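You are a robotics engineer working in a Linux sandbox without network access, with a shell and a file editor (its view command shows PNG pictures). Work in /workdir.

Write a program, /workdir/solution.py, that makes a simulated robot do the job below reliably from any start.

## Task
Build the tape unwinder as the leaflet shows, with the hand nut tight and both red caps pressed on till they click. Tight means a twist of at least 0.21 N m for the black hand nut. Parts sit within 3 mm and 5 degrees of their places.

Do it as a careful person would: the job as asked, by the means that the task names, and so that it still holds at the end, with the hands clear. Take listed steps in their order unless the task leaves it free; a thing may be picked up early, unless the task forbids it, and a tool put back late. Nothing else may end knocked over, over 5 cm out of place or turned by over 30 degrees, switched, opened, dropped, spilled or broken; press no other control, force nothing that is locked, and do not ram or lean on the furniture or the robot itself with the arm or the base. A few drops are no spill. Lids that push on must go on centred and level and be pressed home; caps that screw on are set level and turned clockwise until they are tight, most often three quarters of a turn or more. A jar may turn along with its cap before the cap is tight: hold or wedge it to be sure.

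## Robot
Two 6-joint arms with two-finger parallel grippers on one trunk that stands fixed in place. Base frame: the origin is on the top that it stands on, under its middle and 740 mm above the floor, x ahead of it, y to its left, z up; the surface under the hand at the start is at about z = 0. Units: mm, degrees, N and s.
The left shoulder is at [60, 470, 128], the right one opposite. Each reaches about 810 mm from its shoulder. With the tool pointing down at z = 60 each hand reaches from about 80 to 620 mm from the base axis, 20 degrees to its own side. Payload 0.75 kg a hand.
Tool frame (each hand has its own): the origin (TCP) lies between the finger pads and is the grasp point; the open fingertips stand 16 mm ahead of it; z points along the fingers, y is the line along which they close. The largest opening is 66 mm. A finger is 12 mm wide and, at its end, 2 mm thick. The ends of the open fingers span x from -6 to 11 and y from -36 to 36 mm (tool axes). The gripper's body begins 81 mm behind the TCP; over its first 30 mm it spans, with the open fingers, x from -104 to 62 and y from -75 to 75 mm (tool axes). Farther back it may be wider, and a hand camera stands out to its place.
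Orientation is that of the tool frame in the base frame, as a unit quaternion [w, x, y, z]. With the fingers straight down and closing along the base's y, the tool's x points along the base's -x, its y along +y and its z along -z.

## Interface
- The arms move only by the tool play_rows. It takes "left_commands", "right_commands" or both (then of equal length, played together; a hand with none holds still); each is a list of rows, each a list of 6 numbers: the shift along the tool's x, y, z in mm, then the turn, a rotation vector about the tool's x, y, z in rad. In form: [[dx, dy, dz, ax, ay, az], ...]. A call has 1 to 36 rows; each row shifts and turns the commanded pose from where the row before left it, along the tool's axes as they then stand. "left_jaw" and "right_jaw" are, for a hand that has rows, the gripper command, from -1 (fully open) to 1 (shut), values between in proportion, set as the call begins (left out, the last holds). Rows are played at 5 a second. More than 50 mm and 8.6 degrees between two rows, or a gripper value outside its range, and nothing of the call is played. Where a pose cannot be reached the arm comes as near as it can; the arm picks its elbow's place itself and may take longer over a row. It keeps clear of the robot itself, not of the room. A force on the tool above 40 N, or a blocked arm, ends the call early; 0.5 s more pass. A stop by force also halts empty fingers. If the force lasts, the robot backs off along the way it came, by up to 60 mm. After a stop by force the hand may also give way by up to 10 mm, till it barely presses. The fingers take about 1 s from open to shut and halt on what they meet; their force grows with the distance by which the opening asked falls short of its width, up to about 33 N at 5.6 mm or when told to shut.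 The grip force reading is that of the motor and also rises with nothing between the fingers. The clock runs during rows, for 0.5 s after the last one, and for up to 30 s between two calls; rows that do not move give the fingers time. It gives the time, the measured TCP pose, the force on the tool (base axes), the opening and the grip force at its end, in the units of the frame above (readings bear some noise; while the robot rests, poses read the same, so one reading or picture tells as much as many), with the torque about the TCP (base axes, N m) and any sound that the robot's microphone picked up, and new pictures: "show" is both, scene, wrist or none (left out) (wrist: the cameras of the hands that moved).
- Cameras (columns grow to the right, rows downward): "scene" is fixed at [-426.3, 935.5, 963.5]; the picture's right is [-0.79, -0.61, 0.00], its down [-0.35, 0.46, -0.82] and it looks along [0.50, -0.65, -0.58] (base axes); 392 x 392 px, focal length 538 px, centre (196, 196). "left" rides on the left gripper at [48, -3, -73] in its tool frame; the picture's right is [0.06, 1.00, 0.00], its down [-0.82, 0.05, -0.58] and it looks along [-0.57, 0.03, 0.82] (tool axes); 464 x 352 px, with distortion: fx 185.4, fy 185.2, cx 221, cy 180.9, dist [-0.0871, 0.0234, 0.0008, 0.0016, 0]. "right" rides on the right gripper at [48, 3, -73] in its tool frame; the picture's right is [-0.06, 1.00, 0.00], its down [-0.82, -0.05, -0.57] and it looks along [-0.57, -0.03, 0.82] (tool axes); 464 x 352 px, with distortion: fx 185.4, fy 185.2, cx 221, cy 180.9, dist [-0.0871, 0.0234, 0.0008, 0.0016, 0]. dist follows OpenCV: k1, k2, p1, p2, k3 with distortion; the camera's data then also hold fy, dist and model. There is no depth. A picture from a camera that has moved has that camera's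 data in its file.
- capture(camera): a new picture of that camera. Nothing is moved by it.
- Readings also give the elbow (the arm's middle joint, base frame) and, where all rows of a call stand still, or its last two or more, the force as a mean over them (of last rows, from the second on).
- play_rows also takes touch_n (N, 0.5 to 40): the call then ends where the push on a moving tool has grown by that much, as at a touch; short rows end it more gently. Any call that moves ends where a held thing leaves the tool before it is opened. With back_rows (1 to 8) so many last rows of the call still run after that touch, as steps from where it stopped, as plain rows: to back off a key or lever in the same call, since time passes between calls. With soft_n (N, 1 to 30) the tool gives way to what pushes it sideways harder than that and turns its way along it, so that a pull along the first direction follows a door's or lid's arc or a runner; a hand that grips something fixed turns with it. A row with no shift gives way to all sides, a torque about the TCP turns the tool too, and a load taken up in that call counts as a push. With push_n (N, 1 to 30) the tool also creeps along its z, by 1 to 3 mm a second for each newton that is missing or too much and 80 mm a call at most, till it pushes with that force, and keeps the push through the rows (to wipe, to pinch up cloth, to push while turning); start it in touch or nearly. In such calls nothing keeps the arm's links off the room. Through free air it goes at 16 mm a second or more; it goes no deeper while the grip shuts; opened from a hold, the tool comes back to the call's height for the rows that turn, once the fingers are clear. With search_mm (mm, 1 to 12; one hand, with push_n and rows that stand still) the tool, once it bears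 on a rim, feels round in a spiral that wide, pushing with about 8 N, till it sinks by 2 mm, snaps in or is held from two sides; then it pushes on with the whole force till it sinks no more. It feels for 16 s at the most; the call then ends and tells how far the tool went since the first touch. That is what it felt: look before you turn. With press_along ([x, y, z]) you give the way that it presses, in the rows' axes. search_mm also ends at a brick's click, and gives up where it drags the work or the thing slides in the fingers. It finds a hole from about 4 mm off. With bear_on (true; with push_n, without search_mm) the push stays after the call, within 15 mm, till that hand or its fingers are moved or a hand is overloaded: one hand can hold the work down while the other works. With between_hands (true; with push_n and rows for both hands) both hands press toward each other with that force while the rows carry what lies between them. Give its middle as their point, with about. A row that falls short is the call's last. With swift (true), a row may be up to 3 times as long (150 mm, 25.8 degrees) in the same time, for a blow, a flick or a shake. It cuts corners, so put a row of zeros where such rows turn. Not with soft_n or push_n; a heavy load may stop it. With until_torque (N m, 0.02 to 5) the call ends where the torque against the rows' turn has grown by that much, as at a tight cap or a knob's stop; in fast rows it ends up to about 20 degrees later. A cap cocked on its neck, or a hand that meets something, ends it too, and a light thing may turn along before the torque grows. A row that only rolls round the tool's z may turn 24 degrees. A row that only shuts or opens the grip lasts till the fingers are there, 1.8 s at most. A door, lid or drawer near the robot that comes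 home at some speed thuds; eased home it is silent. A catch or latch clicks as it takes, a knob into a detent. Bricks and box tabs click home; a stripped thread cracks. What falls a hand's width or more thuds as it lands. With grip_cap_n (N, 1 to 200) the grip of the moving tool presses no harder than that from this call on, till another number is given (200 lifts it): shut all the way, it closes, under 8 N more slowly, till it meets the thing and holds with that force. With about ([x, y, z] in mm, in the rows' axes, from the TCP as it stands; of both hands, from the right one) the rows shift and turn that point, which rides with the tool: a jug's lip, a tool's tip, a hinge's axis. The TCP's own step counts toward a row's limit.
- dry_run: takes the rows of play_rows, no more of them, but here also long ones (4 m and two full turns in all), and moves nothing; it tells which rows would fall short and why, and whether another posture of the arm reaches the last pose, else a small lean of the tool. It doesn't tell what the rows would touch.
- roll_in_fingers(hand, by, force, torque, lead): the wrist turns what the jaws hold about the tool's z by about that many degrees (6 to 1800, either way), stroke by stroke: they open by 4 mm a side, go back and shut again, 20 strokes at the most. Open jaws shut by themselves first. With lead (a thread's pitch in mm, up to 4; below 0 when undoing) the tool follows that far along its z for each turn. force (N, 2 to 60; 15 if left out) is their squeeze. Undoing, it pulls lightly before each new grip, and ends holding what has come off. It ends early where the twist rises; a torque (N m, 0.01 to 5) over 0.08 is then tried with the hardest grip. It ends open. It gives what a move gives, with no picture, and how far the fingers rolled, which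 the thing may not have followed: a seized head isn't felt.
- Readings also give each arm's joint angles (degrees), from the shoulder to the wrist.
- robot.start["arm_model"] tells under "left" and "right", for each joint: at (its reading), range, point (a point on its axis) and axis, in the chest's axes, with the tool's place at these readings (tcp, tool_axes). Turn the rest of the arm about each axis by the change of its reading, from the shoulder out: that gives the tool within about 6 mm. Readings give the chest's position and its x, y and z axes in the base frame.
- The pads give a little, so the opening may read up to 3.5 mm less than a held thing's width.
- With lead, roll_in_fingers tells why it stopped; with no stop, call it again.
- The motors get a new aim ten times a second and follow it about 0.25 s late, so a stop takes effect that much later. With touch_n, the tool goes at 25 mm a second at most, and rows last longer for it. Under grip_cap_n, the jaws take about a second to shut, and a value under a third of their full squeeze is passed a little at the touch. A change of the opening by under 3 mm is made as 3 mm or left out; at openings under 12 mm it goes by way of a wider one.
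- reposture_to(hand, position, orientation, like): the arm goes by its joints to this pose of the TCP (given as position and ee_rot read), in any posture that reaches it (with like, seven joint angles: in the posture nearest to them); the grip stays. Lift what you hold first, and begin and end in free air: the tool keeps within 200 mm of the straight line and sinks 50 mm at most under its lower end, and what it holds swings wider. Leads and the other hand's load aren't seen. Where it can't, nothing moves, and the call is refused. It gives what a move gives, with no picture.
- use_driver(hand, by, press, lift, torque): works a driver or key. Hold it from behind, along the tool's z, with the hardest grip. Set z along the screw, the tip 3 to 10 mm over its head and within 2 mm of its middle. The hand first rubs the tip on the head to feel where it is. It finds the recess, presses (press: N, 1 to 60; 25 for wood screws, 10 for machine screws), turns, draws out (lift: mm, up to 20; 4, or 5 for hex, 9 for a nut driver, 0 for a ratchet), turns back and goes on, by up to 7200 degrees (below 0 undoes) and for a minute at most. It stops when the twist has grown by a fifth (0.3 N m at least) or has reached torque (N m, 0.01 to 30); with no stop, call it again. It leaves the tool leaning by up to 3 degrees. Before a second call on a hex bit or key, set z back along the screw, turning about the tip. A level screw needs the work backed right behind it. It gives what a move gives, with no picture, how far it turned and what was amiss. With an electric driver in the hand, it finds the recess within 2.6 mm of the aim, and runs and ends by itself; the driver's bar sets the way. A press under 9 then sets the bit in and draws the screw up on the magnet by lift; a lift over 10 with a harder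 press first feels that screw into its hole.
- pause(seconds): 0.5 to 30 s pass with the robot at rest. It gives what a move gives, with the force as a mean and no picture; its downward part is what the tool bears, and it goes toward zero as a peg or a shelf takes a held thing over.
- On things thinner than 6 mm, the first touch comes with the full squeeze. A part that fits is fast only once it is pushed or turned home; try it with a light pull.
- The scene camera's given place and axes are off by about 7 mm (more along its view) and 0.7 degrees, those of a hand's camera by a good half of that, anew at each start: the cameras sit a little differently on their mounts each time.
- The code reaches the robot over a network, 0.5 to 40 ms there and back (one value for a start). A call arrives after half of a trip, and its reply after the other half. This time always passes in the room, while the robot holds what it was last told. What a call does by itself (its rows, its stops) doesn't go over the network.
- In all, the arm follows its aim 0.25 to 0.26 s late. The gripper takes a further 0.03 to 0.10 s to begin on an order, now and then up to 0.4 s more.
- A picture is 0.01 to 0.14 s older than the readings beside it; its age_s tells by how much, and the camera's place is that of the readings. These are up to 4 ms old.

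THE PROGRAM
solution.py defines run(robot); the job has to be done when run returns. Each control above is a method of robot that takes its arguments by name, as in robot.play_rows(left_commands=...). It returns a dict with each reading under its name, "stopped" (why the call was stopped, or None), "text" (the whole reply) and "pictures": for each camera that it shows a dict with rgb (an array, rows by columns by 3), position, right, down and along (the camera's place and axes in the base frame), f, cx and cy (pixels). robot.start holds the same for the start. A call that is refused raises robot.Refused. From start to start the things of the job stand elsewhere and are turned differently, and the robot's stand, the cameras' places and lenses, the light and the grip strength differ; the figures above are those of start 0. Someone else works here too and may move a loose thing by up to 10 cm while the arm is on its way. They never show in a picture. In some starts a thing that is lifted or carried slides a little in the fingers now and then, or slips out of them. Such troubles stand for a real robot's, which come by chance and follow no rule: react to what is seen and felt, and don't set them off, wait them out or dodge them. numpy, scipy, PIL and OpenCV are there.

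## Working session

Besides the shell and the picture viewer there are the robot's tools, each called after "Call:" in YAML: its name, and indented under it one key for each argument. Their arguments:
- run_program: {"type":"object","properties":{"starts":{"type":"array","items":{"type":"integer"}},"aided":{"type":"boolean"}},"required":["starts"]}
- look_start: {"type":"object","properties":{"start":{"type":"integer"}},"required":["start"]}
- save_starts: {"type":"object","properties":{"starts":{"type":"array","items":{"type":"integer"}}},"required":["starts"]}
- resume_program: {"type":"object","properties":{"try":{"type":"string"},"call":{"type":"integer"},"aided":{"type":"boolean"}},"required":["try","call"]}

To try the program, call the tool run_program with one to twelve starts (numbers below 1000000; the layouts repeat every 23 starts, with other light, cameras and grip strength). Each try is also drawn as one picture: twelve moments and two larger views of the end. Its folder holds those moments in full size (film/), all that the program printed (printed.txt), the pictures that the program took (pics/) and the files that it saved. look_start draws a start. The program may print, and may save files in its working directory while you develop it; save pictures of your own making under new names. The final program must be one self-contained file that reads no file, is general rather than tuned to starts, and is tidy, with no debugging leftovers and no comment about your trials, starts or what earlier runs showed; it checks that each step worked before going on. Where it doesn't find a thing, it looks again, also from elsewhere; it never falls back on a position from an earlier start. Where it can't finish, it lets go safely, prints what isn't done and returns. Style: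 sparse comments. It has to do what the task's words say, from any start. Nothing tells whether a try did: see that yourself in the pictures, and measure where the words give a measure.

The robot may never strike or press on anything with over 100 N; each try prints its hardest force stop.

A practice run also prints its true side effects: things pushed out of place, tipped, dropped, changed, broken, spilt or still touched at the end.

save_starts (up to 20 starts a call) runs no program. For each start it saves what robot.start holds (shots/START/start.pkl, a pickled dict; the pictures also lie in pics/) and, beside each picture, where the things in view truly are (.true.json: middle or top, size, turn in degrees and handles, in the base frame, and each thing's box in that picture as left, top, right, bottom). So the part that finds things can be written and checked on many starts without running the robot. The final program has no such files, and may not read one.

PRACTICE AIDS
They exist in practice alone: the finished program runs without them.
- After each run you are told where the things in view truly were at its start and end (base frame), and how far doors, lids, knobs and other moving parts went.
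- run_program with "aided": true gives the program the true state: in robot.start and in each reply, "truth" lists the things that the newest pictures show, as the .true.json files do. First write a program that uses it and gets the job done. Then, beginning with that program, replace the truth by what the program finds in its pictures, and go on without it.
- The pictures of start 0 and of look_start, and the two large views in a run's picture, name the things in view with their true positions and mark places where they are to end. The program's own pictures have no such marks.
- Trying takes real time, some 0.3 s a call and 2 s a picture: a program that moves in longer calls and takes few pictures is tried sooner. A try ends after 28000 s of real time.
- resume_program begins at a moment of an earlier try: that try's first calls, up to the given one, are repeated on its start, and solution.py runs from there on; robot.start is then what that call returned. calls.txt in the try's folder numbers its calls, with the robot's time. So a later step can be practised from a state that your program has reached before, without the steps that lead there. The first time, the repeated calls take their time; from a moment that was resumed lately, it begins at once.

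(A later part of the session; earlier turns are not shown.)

```bash
cd /workdir; ls; ls src dev; wc -l src/*.py; cat dev/build.sh
```

```text
__pycache__
dev
pics
runs
shots
solution.py
src
start0
dev:
an.py
arm0.py
build.sh
cal0.py
common.py
dims.py
dv.py
e1.py
e2.py
e3.py
e4.py
e5.py
e6.py
e7.py
e8.py
fing.py
hooks.py
kin.py
lib0.py
log0.py
mont.py
par.sh
plot.py
rbuild.sh
resume.py
say.py
sfm.py
t_find.py
t_plan.py
vm.py

src:
a_geom.py
b_view.py
c_calib.py
d_shape.py
da_parts.py
e_arm.py
f_find.py
g_plan.py
h_job.py
  150 src/a_geom.py
  125 src/b_view.py
  204 src/c_calib.py
  144 src/d_shape.py
   46 src/da_parts.py
  146 src/e_arm.py
  247 src/f_find.py
  137 src/g_plan.py
  331 src/h_job.py
 1530 total
cd /workdir; if [ "$1" = final ]; then cat src/*.py > solution.py; else cat src/*.py dev/hooks.py "$@" > solution.py; fi; python3 -m py_compile solution.py && python3 -m pyflakes solution.py 2>/dev/null | head; wc -l solution.py
```

```bash
cd /workdir; cat src/a_geom.py src/b_view.py src/c_calib.py
```

```text
"""Builds the tape unwinder: cork ring, blue flange, film roll, black flange, spacer, hand nut,
two guide rollers and two caps. All positions come from the hand cameras."""
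import copy
import itertools
from contextlib import suppress
from dataclasses import dataclass, replace
from functools import cached_property, partial

import cv2
import numpy as np
from scipy.spatial import cKDTree
from scipy.spatial.transform import Rotation

UP = np.array([0.0, 0.0, 1.0])
TOOL_DOWN = np.diag([-1.0, 1.0, -1.0])
rad = np.radians


class Trouble(Exception):
    """A step did not work out."""


def norm(v):
    return np.linalg.norm(v, axis=-1)


def unit(v):
    return v / np.maximum(norm(v), 1e-12)[..., None]


def turn(vector):
    return Rotation.from_rotvec(vector).as_matrix()


def turn_vector(matrix):
    return Rotation.from_matrix(matrix).as_rotvec()


def rot_x(a):
    c, s = np.cos(a), np.sin(a)
    return np.array([[1, 0, 0], [0, c, -s], [0, s, c]])


def rot_y(a):
    c, s = np.cos(a), np.sin(a)
    return np.array([[c, 0, s], [0, 1, 0], [-s, 0, c]])


def rot_z(a):
    c, s = np.cos(a), np.sin(a)
    return np.array([[c, -s, 0], [s, c, 0], [0, 0, 1]])


def heading(v):
    return np.arctan2(v[1], v[0])


def angle_between(a, b):
    return np.degrees(np.arccos(np.clip(np.dot(a, b), -1, 1)))


def frame_along(axis):
    """The least turn that takes z to the axis."""
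    side = np.cross(UP, axis)
    if norm(side) < 1e-9:
        return np.eye(3) if axis[2] > 0 else TOOL_DOWN.copy()
    return turn(unit(side) * np.arctan2(norm(side), axis[2]))


def lattice(step, *reaches):
    """All points of a grid that reaches so far to both sides along each axis."""
    return step * np.array(list(itertools.product(*(range(-round(r / step), round(r / step) + 1) for r in reaches))))


def tool_frame(yaw, pitch=0.0, roll=0.0):
    """Fingers down, then pitched up toward the heading `yaw`."""
    return rot_z(yaw) @ rot_y(-pitch) @ rot_x(roll) @ TOOL_DOWN


class Kinematics:
    """A six-joint arm with a spherical wrist, measured out from the robot's own arm model."""
    JOINTS = [0, 1, 3, 4, 5, 6]

    def __init__(self, start, side):
        model = start["arm_model"][side]
        points = np.array(model["point"])
        self.limits = rad(model["range"])[self.JOINTS]
        self.spin = np.sign(model["axis"][0][2])
        self.shoulder = points[1] + [0, 0, round(start["chest position"][2])]
        upper = points[3] - points[1]
        self.upper = norm(upper)
        self.fore = norm(points[5] - points[3])
        self.hand = norm(model["tcp"] - points[5])
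        self.crank = np.arctan2(np.dot(upper, np.cross(model["axis"][1], UP)), upper[2]) - rad(model["at"][1])

    def chain(self, q):
        """Tool position and axes, then a point on each joint and its axis."""
        waist = rot_z(self.spin * q[0])
        elbow = self.shoulder + waist @ rot_y(q[1] + self.crank)[:, 2] * self.upper
        fore = waist @ rot_y(q[1] + q[2])
        wrist = elbow + fore[:, 2] * self.fore
        rolled = fore @ rot_z(self.spin * q[3])
        tool = rolled @ rot_y(q[4]) @ rot_z(self.spin * q[5])
        points = np.array([self.shoulder, self.shoulder, elbow, wrist, wrist, wrist])
        axes = np.array([self.spin * UP, waist[:, 1], waist[:, 1], self.spin * fore[:, 2], rolled[:, 1],
                         self.spin * tool[:, 2]])
        return wrist + tool[:, 2] * self.hand, tool, points, axes

    def pose(self, q):
        return self.chain(q)[:2]

    def jacobian(self, q, at=None):
        p, _, points, axes = self.chain(q)
        return np.vstack([np.cross(axes, (p if at is None else at) - points).T, axes.T])

    def place_wrist(self, wrist):
        """The first three joints for this wrist position, or None."""
        w = wrist - self.shoulder
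        c = (w @ w - self.upper ** 2 - self.fore ** 2) / (2 * self.upper * self.fore)
        if abs(c) >= 1:
            return None
        bend = np.arccos(c)
        lean = np.arctan2(norm(w[:2]), w[2]) - np.arctan2(self.fore * np.sin(bend), self.upper + self.fore * c)
        return np.array([self.spin * heading(w), lean - self.crank, bend + self.crank])

    def solve(self, p, R):
        q = self.place_wrist(p - R[:, 2] * self.hand)
        if q is None:
            return None
        m = (rot_z(self.spin * q[0]) @ rot_y(q[1] + q[2])).T @ R
        return np.r_[q, self.spin * heading(m[:, 2]), np.arccos(np.clip(m[2, 2], -1, 1)),
                     self.spin * np.arctan2(m[2, 1], -m[2, 0])]

    def comfortable(self, q):
        margin = rad(5)
        return (q is not None and np.all(q > self.limits[:, 0] + margin) and np.all(q < self.limits[:, 1] - margin)
                and q[2] - self.crank > rad(20) and q[4] > rad(12) and abs(q[3]) < rad(100))

    def sweep(self, q0, q1, count):
        """Joint angles on the way, with the wrist going round the shoulder and the tool keeping its slope."""
        ends = []
        for q in (q0, q1):
            w = self.chain(q)[2][3] - self.shoulder
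            ends.append(np.array([norm(w[:2]), heading(w), w[2], q[3], q[1] + q[2] + q[4], q[5]]))
        path = []
        for t in np.arange(1, count + 1) / count:
            r, a, z, roll, slope, spin = ends[0] + (ends[1] - ends[0]) * t
            q = self.place_wrist(self.shoulder + [r * np.cos(a), r * np.sin(a), z])
            path.append(np.r_[q, roll, slope - q[1] - q[2], spin])
        return path


class Lens:
    def __init__(self, picture):
        self.focal = np.array([picture["f"], picture.get("fy", picture["f"])])
        self.centre = np.array([picture["cx"], picture["cy"]]) - 0.5
        self.dist = np.array(picture.get("dist", np.zeros(5)), float)

    def project(self, points):
        depth = np.maximum(points[..., 2], 1e-3)
        x, y = np.clip(points[..., 0] / depth, -2, 2), np.clip(points[..., 1] / depth, -2, 2)
        k1, k2, p1, p2, k3 = self.dist
        r = x * x + y * y
        gain = 1 + r * (k1 + r * (k2 + r * k3))
        bent = np.stack([x * gain + 2 * p1 * x * y + p2 * (r + 2 * x * x),
                         y * gain + 2 * p2 * x * y + p1 * (r + 2 * y * y)], -1)
        return bent * self.focal + self.centre

    def rays(self, pixels):
        pixels = np.asarray(pixels, float)
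        rays = np.ones(pixels.shape[:-1] + (3,))
        rays[..., :2] = (pixels - self.centre) / self.focal
        for _ in range(10):
            rays[..., :2] += (pixels - self.project(rays)) / self.focal
        return unit(rays)


def sample(image, pixels, mode=cv2.INTER_LINEAR):
    flat = pixels.reshape(-1, 2).astype(np.float32)
    padded = np.zeros((len(flat) // 256 + 1, 256, 2), np.float32)
    padded.reshape(-1, 2)[:len(flat)] = flat
    values = cv2.remap(image, padded, None, mode, borderMode=cv2.BORDER_REPLICATE)
    return values.reshape(-1, *image.shape[2:])[:len(flat)].reshape(pixels.shape[:-1] + image.shape[2:])


class View:
    """A picture with the camera's place (p) and axes (R); `clear` marks what the fingers leave free."""

    def __init__(self, rgb, lens, p=None, R=None):
        self.rgb, self.lens, self.p, self.R = rgb, lens, p, R
        self.image = cv2.GaussianBlur(rgb.astype(np.float32), (0, 0), 0.6)
        self.clear = np.pad(np.ones((rgb.shape[0] - 8, rgb.shape[1] - 8), np.uint8), 4)

    @cached_property
    def ridges(self):
        """For eight directions of the normal, from 0 to 255: how clearly an edge runs through each pixel."""
        right, down = (cv2.Sobel(self.image, -1, *order) / 8 for order in ((1, 0), (0, 1)))
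        slopes = [norm(right * np.float32(np.cos(a)) + down * np.float32(np.sin(a))) ** 2 for a in np.arange(8) * np.pi / 8]
        peaks = cv2.dilate(slopes[0] + slopes[4], np.ones((3, 3)))
        maps = [slopes[i] / (peaks + 3 * slopes[i - 4] + 6 ** 2) for i in range(8)]
        return np.uint8([255 * cv2.GaussianBlur(ridge ** 2, (0, 0), 0.7) for ridge in maps])

    def project(self, points):
        return self.lens.project((points - self.p) @ self.R)

    def rays(self, pixels):
        return self.lens.rays(pixels) @ self.R.T

    def sees(self, points):
        return sample(self.clear, self.project(points), cv2.INTER_NEAREST) > 0

    def on_plane(self, pixels, height):
        rays = self.rays(pixels)
        return self.p + rays * ((height - self.p[2]) / np.minimum(rays[..., 2], -1e-3))[..., None]

    def outline(self, points, tangents):
        """Pixels, their normals, and how each point's shift moves its pixel."""
        pixels = self.project(points + np.vstack([np.zeros(3), np.eye(3) * 0.01])[:, None])
        slope = (pixels[1:] - pixels[0]) * 100
        along = unit(np.einsum("knc,nk->nc", slope, tangents))
        return pixels[0], np.c_[along[:, 1], -along[:, 0]], slope

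    def votes(self, points, tangents, shifts):
        """For each shift of an outline, how many of its points come to lie on edges."""
        pixels, normals, slope = self.outline(points, tangents)
        rows, columns = self.clear.shape
        x, y = (np.clip(shifts @ slope[..., i] + pixels[:, i] + 0.5, 0, size - 1).astype(int)
                for i, size in enumerate((columns, rows)))
        direction = np.round(heading(normals.T) * 8 / np.pi).astype(int) % 8
        return self.ridges.take((direction * rows + y) * columns + x).sum(1) / 255

    def edges(self, pixels, normals, reach):
        """The offset to the nearest strong edge along each normal, and its strength."""
        steps = np.arange(-np.ceil(reach * 2) - 2, np.ceil(reach * 2) + 3) * 0.5
        line = pixels[:, None] + normals[:, None] * steps[:, None]
        along = np.c_[-normals[:, 1], normals[:, 0]][:, None] * 0.7
        profile = (sample(self.image, line + along, cv2.INTER_CUBIC) + sample(self.image, line - along, cv2.INTER_CUBIC))
        strength = norm(profile[:, 2:] - profile[:, :-2]) / 2
        before, here, after = strength[:, :-2], strength[:, 1:-1], strength[:, 2:]
        worth = np.sqrt(here) * (here >= before) * (here > after) * np.exp(-0.5 * (steps[2:-2] / (0.7 * reach)) ** 2)
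        at = np.arange(len(pixels)), worth.argmax(1)
        bend = np.minimum(before[at] - 2 * here[at] + after[at], -1e-6)
        offset = steps[2:-2][at[1]] + 0.25 * np.clip((before[at] - after[at]) / bend, -1, 1)
        return offset, here[at] * (worth[at] > 0)

    def equations(self, points, tangents, pivot, reach):
        """Normal equations for the shift and turn about `pivot` that bring an outline onto its edges."""
        if len(points) < 4:
            return np.zeros((6, 6)), np.zeros(6)
        pixels, normals, slope = self.outline(points, tangents)
        offset, strength = self.edges(pixels, normals, reach)
        weight = strength ** 2 / (strength ** 2 + 8 ** 2) / (1 + (offset / (0.3 * reach)) ** 2) ** 2 / 0.5 ** 2
        slope = np.einsum("knc,nc->nk", slope, normals)
        jacobian = np.c_[slope, np.cross(points - pivot, slope)]
        return jacobian.T @ (jacobian * weight[:, None]), jacobian.T @ (offset * weight)

    def agreement(self, points, tangents):
        """From 0 to 1 for each point of an outline: whether an edge peaks there and runs along it."""
        if len(points) < 4:
            return np.zeros(0)
        pixels, normals, _ = self.outline(points, tangents)
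        offset, strength = self.edges(pixels, normals, 1.5)
        along = np.c_[-normals[:, 1], normals[:, 0]]
        pixels = pixels + normals * offset[:, None]
        lengthwise = norm(sample(self.image, pixels + along / 2) - sample(self.image, pixels - along / 2))
        return strength ** 2 / (strength ** 2 + 8 * lengthwise ** 2 + 6 ** 2) * np.exp(-0.5 * (offset / 0.8) ** 2)


def segment(a, b, spacing):
    count = max(2, int(norm(b - a) / spacing))
    return a + (b - a) * ((np.arange(count) + 0.5) / count)[:, None], np.tile(unit(b - a), (count, 1))


def join(pieces):
    return tuple(np.concatenate(column) for column in zip(*pieces))


# The outline of a finger as the hand camera sees it: far edge, tip, near edge (tool axes, y from the pad).
FINGER = np.array([[-16.15, 4.07, -24.0], [-1.55, 0.0, 16.3], [8.1, 0.46, 17.96], [15.43, 18.2, -20.0]])
FINGER_KNUCKLE = np.array([18.6, 25.9, -36.5])


def finger_outline(width):
    pieces = []
    for side in (1, -1):
        corners = (FINGER + [0, width / 2, 0]) * [1, side, 1]
        for a, b in zip(corners, corners[1:]):
            pieces.append(segment(a + unit(b - a) * 1.2, b - unit(b - a) * 1.2, 1.0))
    return join(pieces)


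def camera_axes(picture):
    return Rotation.from_matrix(np.array([picture["right"], picture["down"], picture["along"]]).T).as_matrix()


class Sight:
    """Where a hand and its camera truly are, given what the motors read."""

    def __init__(self, start, side):
        self.side, self.kin = side, Kinematics(start, side)
        picture = start["pictures"][side]
        self.lens = Lens(picture)
        rows, columns = picture["rgb"].shape[:2]
        self.pixel_rays = self.lens.rays(np.stack(np.meshgrid(np.arange(columns), np.arange(rows)), -1))
        self.offsets = np.zeros(6)
        self.stated_mount = self.mount_in(start)
        self.mount = self.stated_mount

    def read_joints(self, reply):
        return rad(reply[self.side + "_joint angles"])[Kinematics.JOINTS]

    def mount_in(self, reply):
        p, R = self.kin.pose(self.read_joints(reply))
        picture = reply["pictures"][self.side]
        return (picture["position"] - p) @ R, R.T @ camera_axes(picture)

    def average_mount(self, replies):
        mounts = [self.mount_in(reply) for reply in replies]
        self.stated_mount = (np.mean([p for p, _ in mounts], 0),
                             Rotation.from_matrix([R for _, R in mounts]).mean().as_matrix())
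        self.mount = self.stated_mount

    def view(self, reply):
        picture = reply["pictures"][self.side]
        view = View(picture["rgb"], self.lens)
        view.sight, view.width = self, reply[self.side + "_grip_width"]
        # The camera's stated place has more digits than the joint readings.
        R = camera_axes(picture) @ self.stated_mount[1].T
        view.q = self.kin.solve(picture["position"] - R @ self.stated_mount[0], R)
        if view.q is None or np.abs(view.q - self.read_joints(reply)).max() > rad(1):
            view.q = self.read_joints(reply)
        self.place(view)
        view.clear = view.clear * self.past_fingers(view.width)
        return view

    def place(self, view):
        view.tool = p, R = self.kin.pose(view.q + self.offsets)
        view.p, view.R = p + R @ self.mount[0], R @ self.mount[1]

    def past_fingers(self, width, margin=0.012):
        eye, axes = self.mount
        covered = np.zeros(self.pixel_rays.shape[:2], bool)
        for side in (1, -1):
            far, tip_far, tip_near, near, knuckle, outward, inside = (
                np.vstack([FINGER, FINGER_KNUCKLE, FINGER_KNUCKLE + [0, 30, 0], [2, 14, -30]])
                + [0, width / 2, 0]) * [1, side, 1] - eye

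            def within(a, b):
                normal = unit(np.cross(a, b))
                return self.pixel_rays @ (normal @ axes * np.sign(normal @ inside)) > -margin

            covered |= within(far, tip_far) & ((within(tip_far, tip_near) & within(tip_near, near))
                                               | (within(knuckle, outward) & ~within(tip_near, near)))
        return ~covered

    def fit_mount(self, fingers):
        """Finds the camera's place from the fingers in a picture whose background is averaged away."""
        eye, axes = self.mount
        points, tangents = finger_outline(fingers.width)
        fingers.p, fingers.R = eye, axes
        _, normals, _ = fingers.outline(points, tangents)
        shifts = lattice(1.0, 16, 16, 16)
        few = slice(None, None, 4)
        pixels = fingers.project(points[few] - shifts[:, None])
        shade = np.minimum(fingers.image.max(2), 130)
        step = sample(shade, pixels + 2 * normals[few]) - sample(shade, pixels - 2 * normals[few])
        fingers.p = eye + shifts[np.abs(step).mean(1).argmax()]
        for reach in (3, 3, 2, 2):
            H, g = fingers.equations(points, tangents, fingers.p, reach)
            fingers.p = fingers.p - np.linalg.solve(H[:3, :3] + np.eye(3), g[:3])
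        self.mount = fingers.p, axes


def match_features(views):
    """Pairs of views, and the rays in which both see the same spot."""
    sift = cv2.SIFT_create(nfeatures=900, contrastThreshold=0.015, enable_precise_upscale=True)
    found = {}
    for i, view in enumerate(views):
        grey = cv2.cvtColor(view.rgb, cv2.COLOR_RGB2GRAY)
        spots, marks = sift.detectAndCompute(grey, cv2.erode(view.clear, np.ones((9, 9))))
        if len(spots) > 10:
            found[i] = view.lens.rays([spot.pt for spot in spots]), np.sqrt(marks / marks.sum(1, keepdims=True))
    pairs = []
    for i, j in itertools.combinations(found, 2):
        likeness = found[i][1] @ found[j][1].T
        best = likeness.argmax(1)
        second, first = np.sqrt(np.maximum(2 - 2 * np.partition(likeness, -2, 1)[:, -2:], 0)).T
        good = np.flatnonzero((first < 0.75 * second) & (likeness.argmax(0)[best] == np.arange(len(best))))
        if len(good) >= 6 and norm(views[i].p - views[j].p) > 20:
            pairs.append((np.full(len(good), i), np.full(len(good), j), found[i][0][good], found[j][0][best[good]]))
    if not pairs:
        raise Trouble("the hand cameras show nothing to calibrate on")
    return join(pairs)


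class Calibration:
    """Solves for the joint offsets and camera mounts of both arms from what their cameras see."""
    SPREAD = np.tile(np.r_[rad([1, 0.5, 0.5, 3, 3, 3]), [5] * 3, rad([0.3] * 3)], 2)

    def __init__(self, sights, replies):
        self.sights, self.views, self.fingers = sights, [], []
        for sight in sights:
            mine = [reply for reply in replies if sight.side in reply["pictures"]]
            sight.average_mount(mine)
            average = View(np.mean([reply["pictures"][sight.side]["rgb"] for reply in mine], 0), sight.lens)
            average.width = np.median([reply[sight.side + "_grip_width"] for reply in mine])
            sight.fit_mount(average)
            self.fingers.append(average)
            self.views += [sight.view(reply) for reply in mine]
        self.x = np.concatenate([np.r_[s.offsets, s.mount[0] - s.stated_mount[0], 0, 0, 0] for s in sights])
        self.matches = match_features(self.views)
        for iteration in range(18):
            self.advance(np.linalg.solve(*self.equations(max(0.4, 10 * 0.7 ** iteration))))
        if np.sum(np.abs(self.misses()[0]) < 0.4) < 300:
            raise Trouble("the hand cameras could not be calibrated")

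    def effect(self, view):
        """How the unknowns shift and turn the view's camera."""
        effect, at = np.zeros((6, 24)), 12 * self.sights.index(view.sight)
        effect[:, at:at + 6] = view.sight.kin.jacobian(view.q + view.sight.offsets, view.p)
        effect[:3, at + 6:at + 9] = effect[3:, at + 9:at + 12] = view.tool[1]
        return effect

    def ray_pairs(self):
        first, second, a, b = self.matches
        places, axes = np.array([v.p for v in self.views]), np.array([v.R for v in self.views])
        return (places[first], places[second] - places[first],
                np.einsum("nij,nj->ni", axes[first], a), np.einsum("nij,nj->ni", axes[second], b))

    def misses(self):
        """By how many pixels matched rays pass each other, and the slopes of that."""
        _, gap, a, b = self.ray_pairs()
        across, effect = np.cross(a, b), np.array([self.effect(view) for view in self.views])
        scale = self.sights[0].lens.focal[0] / np.hypot(norm(np.cross(gap, a)), norm(np.cross(gap, b)))
        slopes = (np.einsum("nk,nkx->nx", np.c_[-across, np.cross(a, np.cross(b, gap))], effect[self.matches[0]])
                  + np.einsum("nk,nkx->nx", np.c_[across, np.cross(b, np.cross(gap, a))], effect[self.matches[1]]))
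        return np.sum(gap * across, 1) * scale, slopes * scale[:, None]

    def equations(self, tolerance):
        miss, slopes = self.misses()
        weight = 1 / (1 + (miss / tolerance) ** 2) ** 2 / (1.5 * tolerance) ** 2
        H = slopes.T @ (slopes * weight[:, None]) + np.diag(self.SPREAD ** -2)
        g = -slopes.T @ (weight * miss) - self.x / self.SPREAD ** 2
        for at, sight, average in zip((slice(6, 12), slice(18, 24)), self.sights, self.fingers):
            average.p, average.R = sight.mount
            finger_H, finger_g = average.equations(*finger_outline(average.width), average.p, 2)
            H[at, at] += finger_H
            g[at] -= finger_g
        return H, g

    def advance(self, step):
        self.x += step
        for sight, x in zip(self.sights, self.x.reshape(2, 12)):
            sight.offsets = x[:6].copy()
            sight.mount = sight.stated_mount[0] + x[6:9], turn(x[9:]) @ sight.stated_mount[1]
        for view in self.views:
            view.sight.place(view)

    def refine(self, base, views):
        """Adds the edges of the unwinder's base, whose size and height are known, and moves it along."""
        for reach in (4, 4, 3, 3, 2, 2, 1.5, 1.5, 1.5):
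            H, g = (np.pad(term, (0, 3)) for term in self.equations(0.4))
            for view in views:
                view.sight.place(view)
                edge_H, edge_g = view.equations(*base.outline(view), view.p, reach)
                lever = view.p - base.p
                slide = np.array([[1, 0, 0, 0, 0, 0], [0, 1, 0, 0, 0, 0], [-lever[1], lever[0], 0, 0, 0, 1]]).T
                effect = np.c_[-self.effect(view), slide]
                H += effect.T @ edge_H @ effect
                g += effect.T @ edge_g
            step = np.linalg.solve(H + 1e-6 * np.eye(27), g)
            self.advance(step[:24])
            base.p, base.R = base.p + [step[24], step[25], 0], rot_z(step[26]) @ base.R

    def cloud(self):
        origin, gap, a, b = self.ray_pairs()
        across = np.cross(a, b)
        depth = np.sum(np.cross(gap, b) * across, 1) / np.maximum(norm(across), 1e-6) ** 2
        return (origin + a * depth[:, None])[(np.abs(self.misses()[0]) < 0.5) & (norm(across) > 0.2) & (depth > 0)]
```

```bash
cd /workdir; cat src/d_shape.py src/da_parts.py src/e_arm.py
```

```text
def circle(centre, radius, spacing):
    count = int(np.clip(2 * np.pi * radius / spacing, 16, 90))
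    a = np.arange(count) * 2 * np.pi / count
    return (centre + radius * np.c_[np.cos(a), np.sin(a), 0 * a]), np.c_[-np.sin(a), np.cos(a), 0 * a]


def within_radius(start, way, radius):
    """The stretch of each ray that lies within a radius of the z axis."""
    a, b = np.sum(way[:, :2] ** 2, 1) + 1e-9, np.sum(start[:, :2] * way[:, :2], 1)
    root = np.sqrt(np.maximum(b * b - a * (np.sum(start[:, :2] ** 2, 1) - radius ** 2), 0))
    return (-b - root) / a, (-b + root) / a


def within_slab(start, way, low, high):
    a, b = (low - start) / (way + 1e-9), (high - start) / (way + 1e-9)
    return np.minimum(a, b), np.maximum(a, b)


class Turned:
    """A round thing, given by its profile (radius, height) and the radius of its bore."""

    def __init__(self, profile, bore=0.0, foot=(0, 0, 0), blind=False):
        self.profile, self.bore, self.foot, self.blind = profile, bore, np.array(foot, float), blind
        self.sections = [(min(r0, r1), z0, z1) for (r0, z0), (r1, z1) in zip(profile, profile[1:]) if z1 > z0]
        self.radius, self.height = np.max(profile, 0)

    def outline(self, eye, spacing):
        rims = self.profile + [(self.bore, z) for z in (0, self.height)[:2 - self.blind] if self.bore]
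        pieces = [circle(self.foot + UP * z, radius, spacing) for radius, z in rims]
        toward = eye - self.foot
        for (radius, bottom), (next_radius, top) in zip(self.profile, self.profile[1:]):
            if radius == next_radius and norm(toward[:2]) > 1.5 * radius:
                for side in (1, -1):
                    edge = rot_z(heading(toward) + side * np.arccos(radius / norm(toward[:2])))[:, 0] * radius
                    pieces.append(segment(self.foot + edge + UP * bottom, self.foot + edge + UP * top, spacing))
        return join(pieces)

    def first_hit(self, start, way, grow):
        """How far along each ray it is met; 1 if it is not."""
        start, hit = start - self.foot, np.ones(len(start))
        hole = within_radius(start, way, 0 if self.blind else max(self.bore - grow, 0))
        for radius, bottom, top in self.sections:
            a, b = within_radius(start, way, radius + grow)
            c, d = within_slab(start[:, 2], way[:, 2], bottom - grow, top + grow)
            enter, leave = np.maximum(np.maximum(a, c), 0), np.minimum(np.minimum(b, d), 1)
            met = (enter < leave) & ((enter < hole[0]) | (leave > hole[1]))
            hit[met] = np.minimum(hit, enter)[met]
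        return hit


class Plate:
    def __init__(self, length, width, bottom, top):
        self.low, self.high = np.array([-length / 2, -width / 2, bottom]), np.array([length / 2, width / 2, top])
        self.radius, self.height = norm(self.high), top

    def outline(self, eye, spacing):
        corners = self.high * [[1, 1, 1], [-1, 1, 1], [-1, -1, 1], [1, -1, 1]]
        return join([segment(a, b, 2 * spacing) for a, b in zip(corners, np.roll(corners, 1, 0))])

    def first_hit(self, start, way, grow):
        enter, leave = within_slab(start, way, self.low - grow, self.high + grow)
        enter = np.maximum(enter.max(1), 0)
        return np.where(enter < np.minimum(leave.min(1), 1), enter, 1)


class Thing:
    """Shapes at a place (p) with axes (R)."""

    def __init__(self, shapes, p, R, kind=None):
        self.shapes, self.p, self.R, self.kind = shapes, np.array(p, float), R, kind

    @property
    def axis(self):
        return self.R[:, 2]

    @property
    def middle(self):
        return self.p + self.axis * self.shapes[0].height / 2

    def at(self, p, R):
        return Thing(self.shapes, p, R, self.kind)

    def moved(self, step):
        """Itself after a shift and a turn about its middle."""
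        rotation = turn(step[3:])
        return self.at(self.middle + step[:3] + rotation @ (self.p - self.middle), rotation @ self.R)

    def carried(self, p, R):
        """From the axes of a tool at this pose into those of the room."""
        return self.at(p + R @ self.p, R @ self.R)

    def relative(self, p, R):
        return self.carried(-p @ R, R.T)

    def flipped(self):
        return self.at(self.p + self.axis * self.shapes[0].height, self.R @ TOOL_DOWN)

    def first_hit(self, start, end, grow):
        start, way = (start - self.p) @ self.R, (end - start) @ self.R
        return np.min([shape.first_hit(start, way, grow) for shape in self.shapes], 0)

    def hides(self, points, eye, grow=-0.05):
        return self.first_hit(points, eye, grow) < 1

    def outline(self, view, others=()):
        """The points of its edges that the view can see, and their directions."""
        spacing = 2.5 * norm(view.p - self.p) / view.lens.focal[0]
        points, tangents = join([shape.outline((view.p - self.p) @ self.R, spacing) for shape in self.shapes])
        points, tangents = self.p + points @ self.R.T, tangents @ self.R.T
        seen = view.sees(points) & ~self.hides(points, view.p)
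        for other in others:
            seen &= ~other.hides(points, view.p, 1.0)
        return points[seen], tangents[seen]

    def matched(self, views, shifts, others=()):
        """The share of its outline that lies on edges at the best of the shifts, and itself there."""
        votes, count = np.zeros(len(shifts)), 10
        for view in views:
            points, tangents = self.outline(view, others)
            few = slice(None, None, 1 + len(points) // 120)
            if len(points):
                votes += view.votes(points[few], tangents[few], shifts) * few.step
                count += len(points)
        return votes.max() / count, self.at(self.p + shifts[votes.argmax()], self.R)

    def fitted(self, views, spread, others=(), reaches=(3, 2.5, 2, 2, 1.5, 1.5)):
        """Itself, moved onto its edges in the views; `spread` is how far it may be off, in shift and turn."""
        thing, moved, stiffness = self, np.zeros(6), np.diag(np.asarray(spread, float) ** -2)
        for reach in reaches:
            terms = [view.equations(*thing.outline(view, others), thing.middle, reach) for view in views]
            step = np.linalg.solve(stiffness + sum(H for H, _ in terms), sum(g for _, g in terms) - stiffness @ moved)
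            moved += step
            thing = thing.moved(step)
        return thing

    def evidence(self, views, others=()):
        """For each visible point of its outline, from 0 to 1: whether the picture has an edge there."""
        return np.concatenate([[]] + [view.agreement(*self.outline(view, others)) for view in views])

    def score(self, views, others=()):
        evidence = self.evidence(views, others)
        return evidence.sum() / (len(evidence) + 10)


@dataclass(eq=False)
class Kind:
    name: str
    shape: Turned
    colour: tuple  # shares of red and green
    shade: int  # 1 if lighter than what it lies on, -1 if darker
    level: float  # the height at which it shows best from above
    grip_height: float
    grip_width: float
    grip_offset: float = 0.0
    reversible: bool = True

    @property
    def opening(self):
        return self.grip_width + 17

    @property
    def release(self):
        """A finger inside the roll has little room beside the spindle."""
        return self.grip_width + 7 if self.grip_offset else self.opening

    def at(self, p, R):
        return Thing([self.shape], p, R, self)


GREY = (0.333, 0.333)
CORK = Kind("cork ring", Turned([(23, 0), (23, 12)], 6.4), (0.47, 0.35), 0, 10, 9, 45)
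BLUE = Kind("blue flange", Turned([(58, 0), (58, 4), (37.5, 4), (37.5, 9), (12.4, 9), (12.4, 27)], 6.4),
            (0.17, 0.28), 0, 10, 19, 25, reversible=False)
ROLL = Kind("film roll", Turned([(55, 0), (55, 30)], 37.8), (0.35, 0.345), 1, 28, 23, 17, 46.5)
BLACK = Kind("black flange", Turned([(37, 0), (37, 5), (58, 5), (58, 9), (15.3, 9), (15.3, 25)], 6.4),
             GREY, -1, 10, 18.5, 31, reversible=False)
SPACER = Kind("spacer collar", Turned([(12, 0), (12, 12)], 6.4), GREY, 1, 10, 9, 23)
NUT = Kind("hand nut", Turned([(14.2, 0), (14.2, 18)], 3.7), GREY, -1, 16, 10.5, 28)
ROLLER = Kind("guide roller", Turned([(13, 0), (13, 1.5), (11.3, 1.5), (11.3, 30.5), (13, 30.5), (13, 32)], 4.3),
              GREY, 1, 28, 21, 23)
CAP = Kind("red cap", Turned([(9, 0), (9, 13), (6, 16)], 4, blind=True), (0.58, 0.22), 0, 16, 10.5, 17, reversible=False)

SPINDLE = Turned([(5.9, 0), (5.9, 74), (3.6, 74), (3.6, 94)], foot=(-40, 0, 16))
POSTS = [Turned([(3.9, 0), (3.9, 41)], foot=(75, y, 16)) for y in (32, -32)]
BASE_PLATE = Plate(219.4, 118.4, 0, 15.7)
KIT_BOARD = Plate(280, 260, 0, 8)
TRUNK = Turned([(35, 0), (35, 390)])
TURRET = Turned([(72, 0), (72, 390)])


class Arm:
    """One arm. `q` are its true joint angles; `aim` is what it is taken to have been told."""
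    BREAK_AWAY = rad([0.7, 1.6, 1.6, 1.2, 1.2, 1.2])

    def __init__(self, robot, side):
        self.robot, self.side = robot, side
        self.sight = Sight(robot.start, side)
        self.kin = self.sight.kin
        self.held, self.heard, self.parked, self.failed_at = None, "", False, []
        self.note(robot.start)
        self.aim = self.q

    def note(self, reply):
        self.reply, self.width = reply, reply[self.side + "_grip_width"]
        self.force = np.array(reply.get(self.side + "_mean force", reply[self.side + "_wrist_force"]))
        self.twist = reply[self.side + "_moment"][2]
        self.heard += str(reply.get("heard") or "")
        joints = self.sight.read_joints(reply)
        axes = Rotation.from_quat(np.roll(reply[self.side + "_ee_rot"], -1)).as_matrix()
        finer = self.kin.solve(np.array(reply[self.side + "_position"]), axes)
        self.read = finer if finer is not None and np.abs(finer - joints).max() < rad(1) else joints

    @property
    def q(self):
        return self.read + self.sight.offsets

    @property
    def pose(self):
        return self.kin.pose(self.q)

    def where(self, point):
        p, R = self.pose
        return p + R @ point

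    def play(self, path, rest=2, opening=None, look=False, **options):
        """Plays one row for each set of joint angles, then rests; returns a view if asked to look."""
        poses = [self.kin.pose(q - self.sight.offsets) for q in [self.aim] + path]
        rows = [np.r_[(p1 - p0) @ R0, turn_vector(R0.T @ R1)].tolist() for (p0, R0), (p1, R1) in zip(poses, poses[1:])]
        rows += [[0.0] * 6] * rest
        if opening is not None:
            options[self.side + "_jaw"] = float(np.clip(1 - opening / 33, -1, 1))
        for at in range(0, len(rows), 36):
            show = "wrist" if look and at + 36 >= len(rows) else "none"
            self.note(self.robot.play_rows(**{self.side + "_commands": rows[at:at + 36]}, show=show, **options))
            if self.reply["stopped"]:
                break
        if self.reply["stopped"] or "push_n" in options:
            self.aim = self.q
        elif path:
            self.aim = path[-1]
        if self.held and self.width < self.held.kind.grip_width - 6:
            name, self.held = self.held.kind.name, None
            raise Trouble(f"the {name} slipped out of the fingers")
        if look:
            return self.sight.view(self.reply) if self.side in self.reply["pictures"] else self.look()

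    def look(self):
        return self.play([], rest=1, look=True)

    def sweep(self, q0, q1, pace=35.0):
        for count in itertools.count(1):
            path = self.kin.sweep(q0, q1, count)
            poses = [self.kin.pose(q) for q in [q0] + path]
            if all(norm(p1 - p0) < pace and norm(turn_vector(R0.T @ R1)) < rad(7.5)
                   for (p0, R0), (p1, R1) in zip(poses, poses[1:])):
                return path

    def line(self, q, shift, pace=4.0):
        p, R = self.kin.pose(q)
        count = int(np.ceil(norm(shift) / pace))
        path = [self.kin.solve(p + shift * (i + 1) / count, R) for i in range(count)]
        return list(itertools.takewhile(lambda step: step is not None, path))

    def shift(self, shift, pace=4.0, **options):
        return self.play(self.line(self.aim, shift, pace), **options)

    def open(self, opening):
        self.held = None
        self.play([], rest=3, opening=opening)

    def roll(self, degrees, **options):
        count = int(np.ceil(abs(degrees) / 23))
        self.play([self.aim + [0, 0, 0, 0, 0, self.kin.spin * rad(degrees) * (i + 1) / count] for i in range(count)],
                  **options)

    def station(self, radius, azimuth, height, yaw=0, pitch=0, roll=0):
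        """Joint angles for a place round the shoulder; angles count toward the other arm."""
        inward = -np.sign(self.kin.shoulder[1])
        p = self.kin.shoulder * [1, 1, 0] + rot_z(inward * rad(azimuth)) @ [radius, 0, height]
        return self.kin.solve(p, tool_frame(inward * rad(azimuth + yaw), rad(pitch), rad(roll)))

    def raised(self, q, height, radius):
        """The same pose, but at least so high, and drawn in to the radius or as far as it takes."""
        p, R = self.kin.pose(q)
        outward = (p - self.kin.shoulder) * [1, 1, 0]
        if p[2] >= height and norm(outward) <= radius:
            return q
        for back in max(0, norm(outward) - radius) + np.arange(0, 200, 5):
            higher = self.kin.solve(np.r_[p[:2], max(p[2], height)] - unit(outward) * back, R)
            if higher is not None and higher[2] - self.kin.crank > rad(20):
                return higher
        return q

    def settle(self, p, R, tolerance, way=-UP, point=np.zeros(3), tries=12):
        """Comes in along `way` until a point of the tool rests on its line; joint friction needs a run-up."""
        goal = self.kin.solve(p, R)
        back = self.kin.solve(p - 10 * way, R)
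        if goal is None or back is None:
            raise Trouble("a place is out of reach")
        run_up = np.where(back >= goal, 1, -1) * np.maximum(np.abs(back - goal), self.BREAK_AWAY)
        run_up[1] -= max(0, 8 - self.kin.pose(goal + run_up)[0][2] + p[2]) / norm((p - self.kin.shoulder)[:2])
        for attempt in range(tries):
            self.aim = self.q
            end = self.aim + (goal - self.aim) * (1 if attempt < 2 else 0.6)
            self.play(self.sweep(self.aim, end + run_up) + [end + run_up * t for t in (1, 1, 0.8, 0.6, 0.4, 0.2, 0)])
            miss = self.where(point) - p - R @ point
            if (norm(np.cross(miss, way)) < tolerance * (1 + 0.06 * attempt) and abs(miss @ way) < 2.5
                    and norm(turn_vector(self.pose[1] @ R.T)) < rad(1.2)):
                return

    def lower(self, point, target, way=-UP):
        """Takes a point of the tool along `way` to the target, or until it bears on something; returns the gap left."""
        expected = np.inf
        for _ in range(30):
            miss = target - self.where(point)
            gap, push = miss @ way, -self.force @ way
            if gap < 0.7 or push > 22 or (push > 12 and gap > expected):
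                break
            step, aside = min(8, gap + 1.5), miss - gap * way
            self.shift(way * step + unit(aside) * np.clip(0.7 * (norm(aside) - 0.4), 0, 3), pace=2, rest=3)
            expected = gap - step / 4
        return gap

    def ease(self, way=-UP):
        push = -self.force @ way
        if push > 9:
            self.shift(-way * (push - 5) * 0.8, pace=2)

    def lift(self, point, height):
        """Goes straight up until a point of the tool is about so high."""
        for _ in range(4):
            short = height - self.where(point)[2]
            if short > 3:
                self.shift(UP * (short + 4), pace=7)
```

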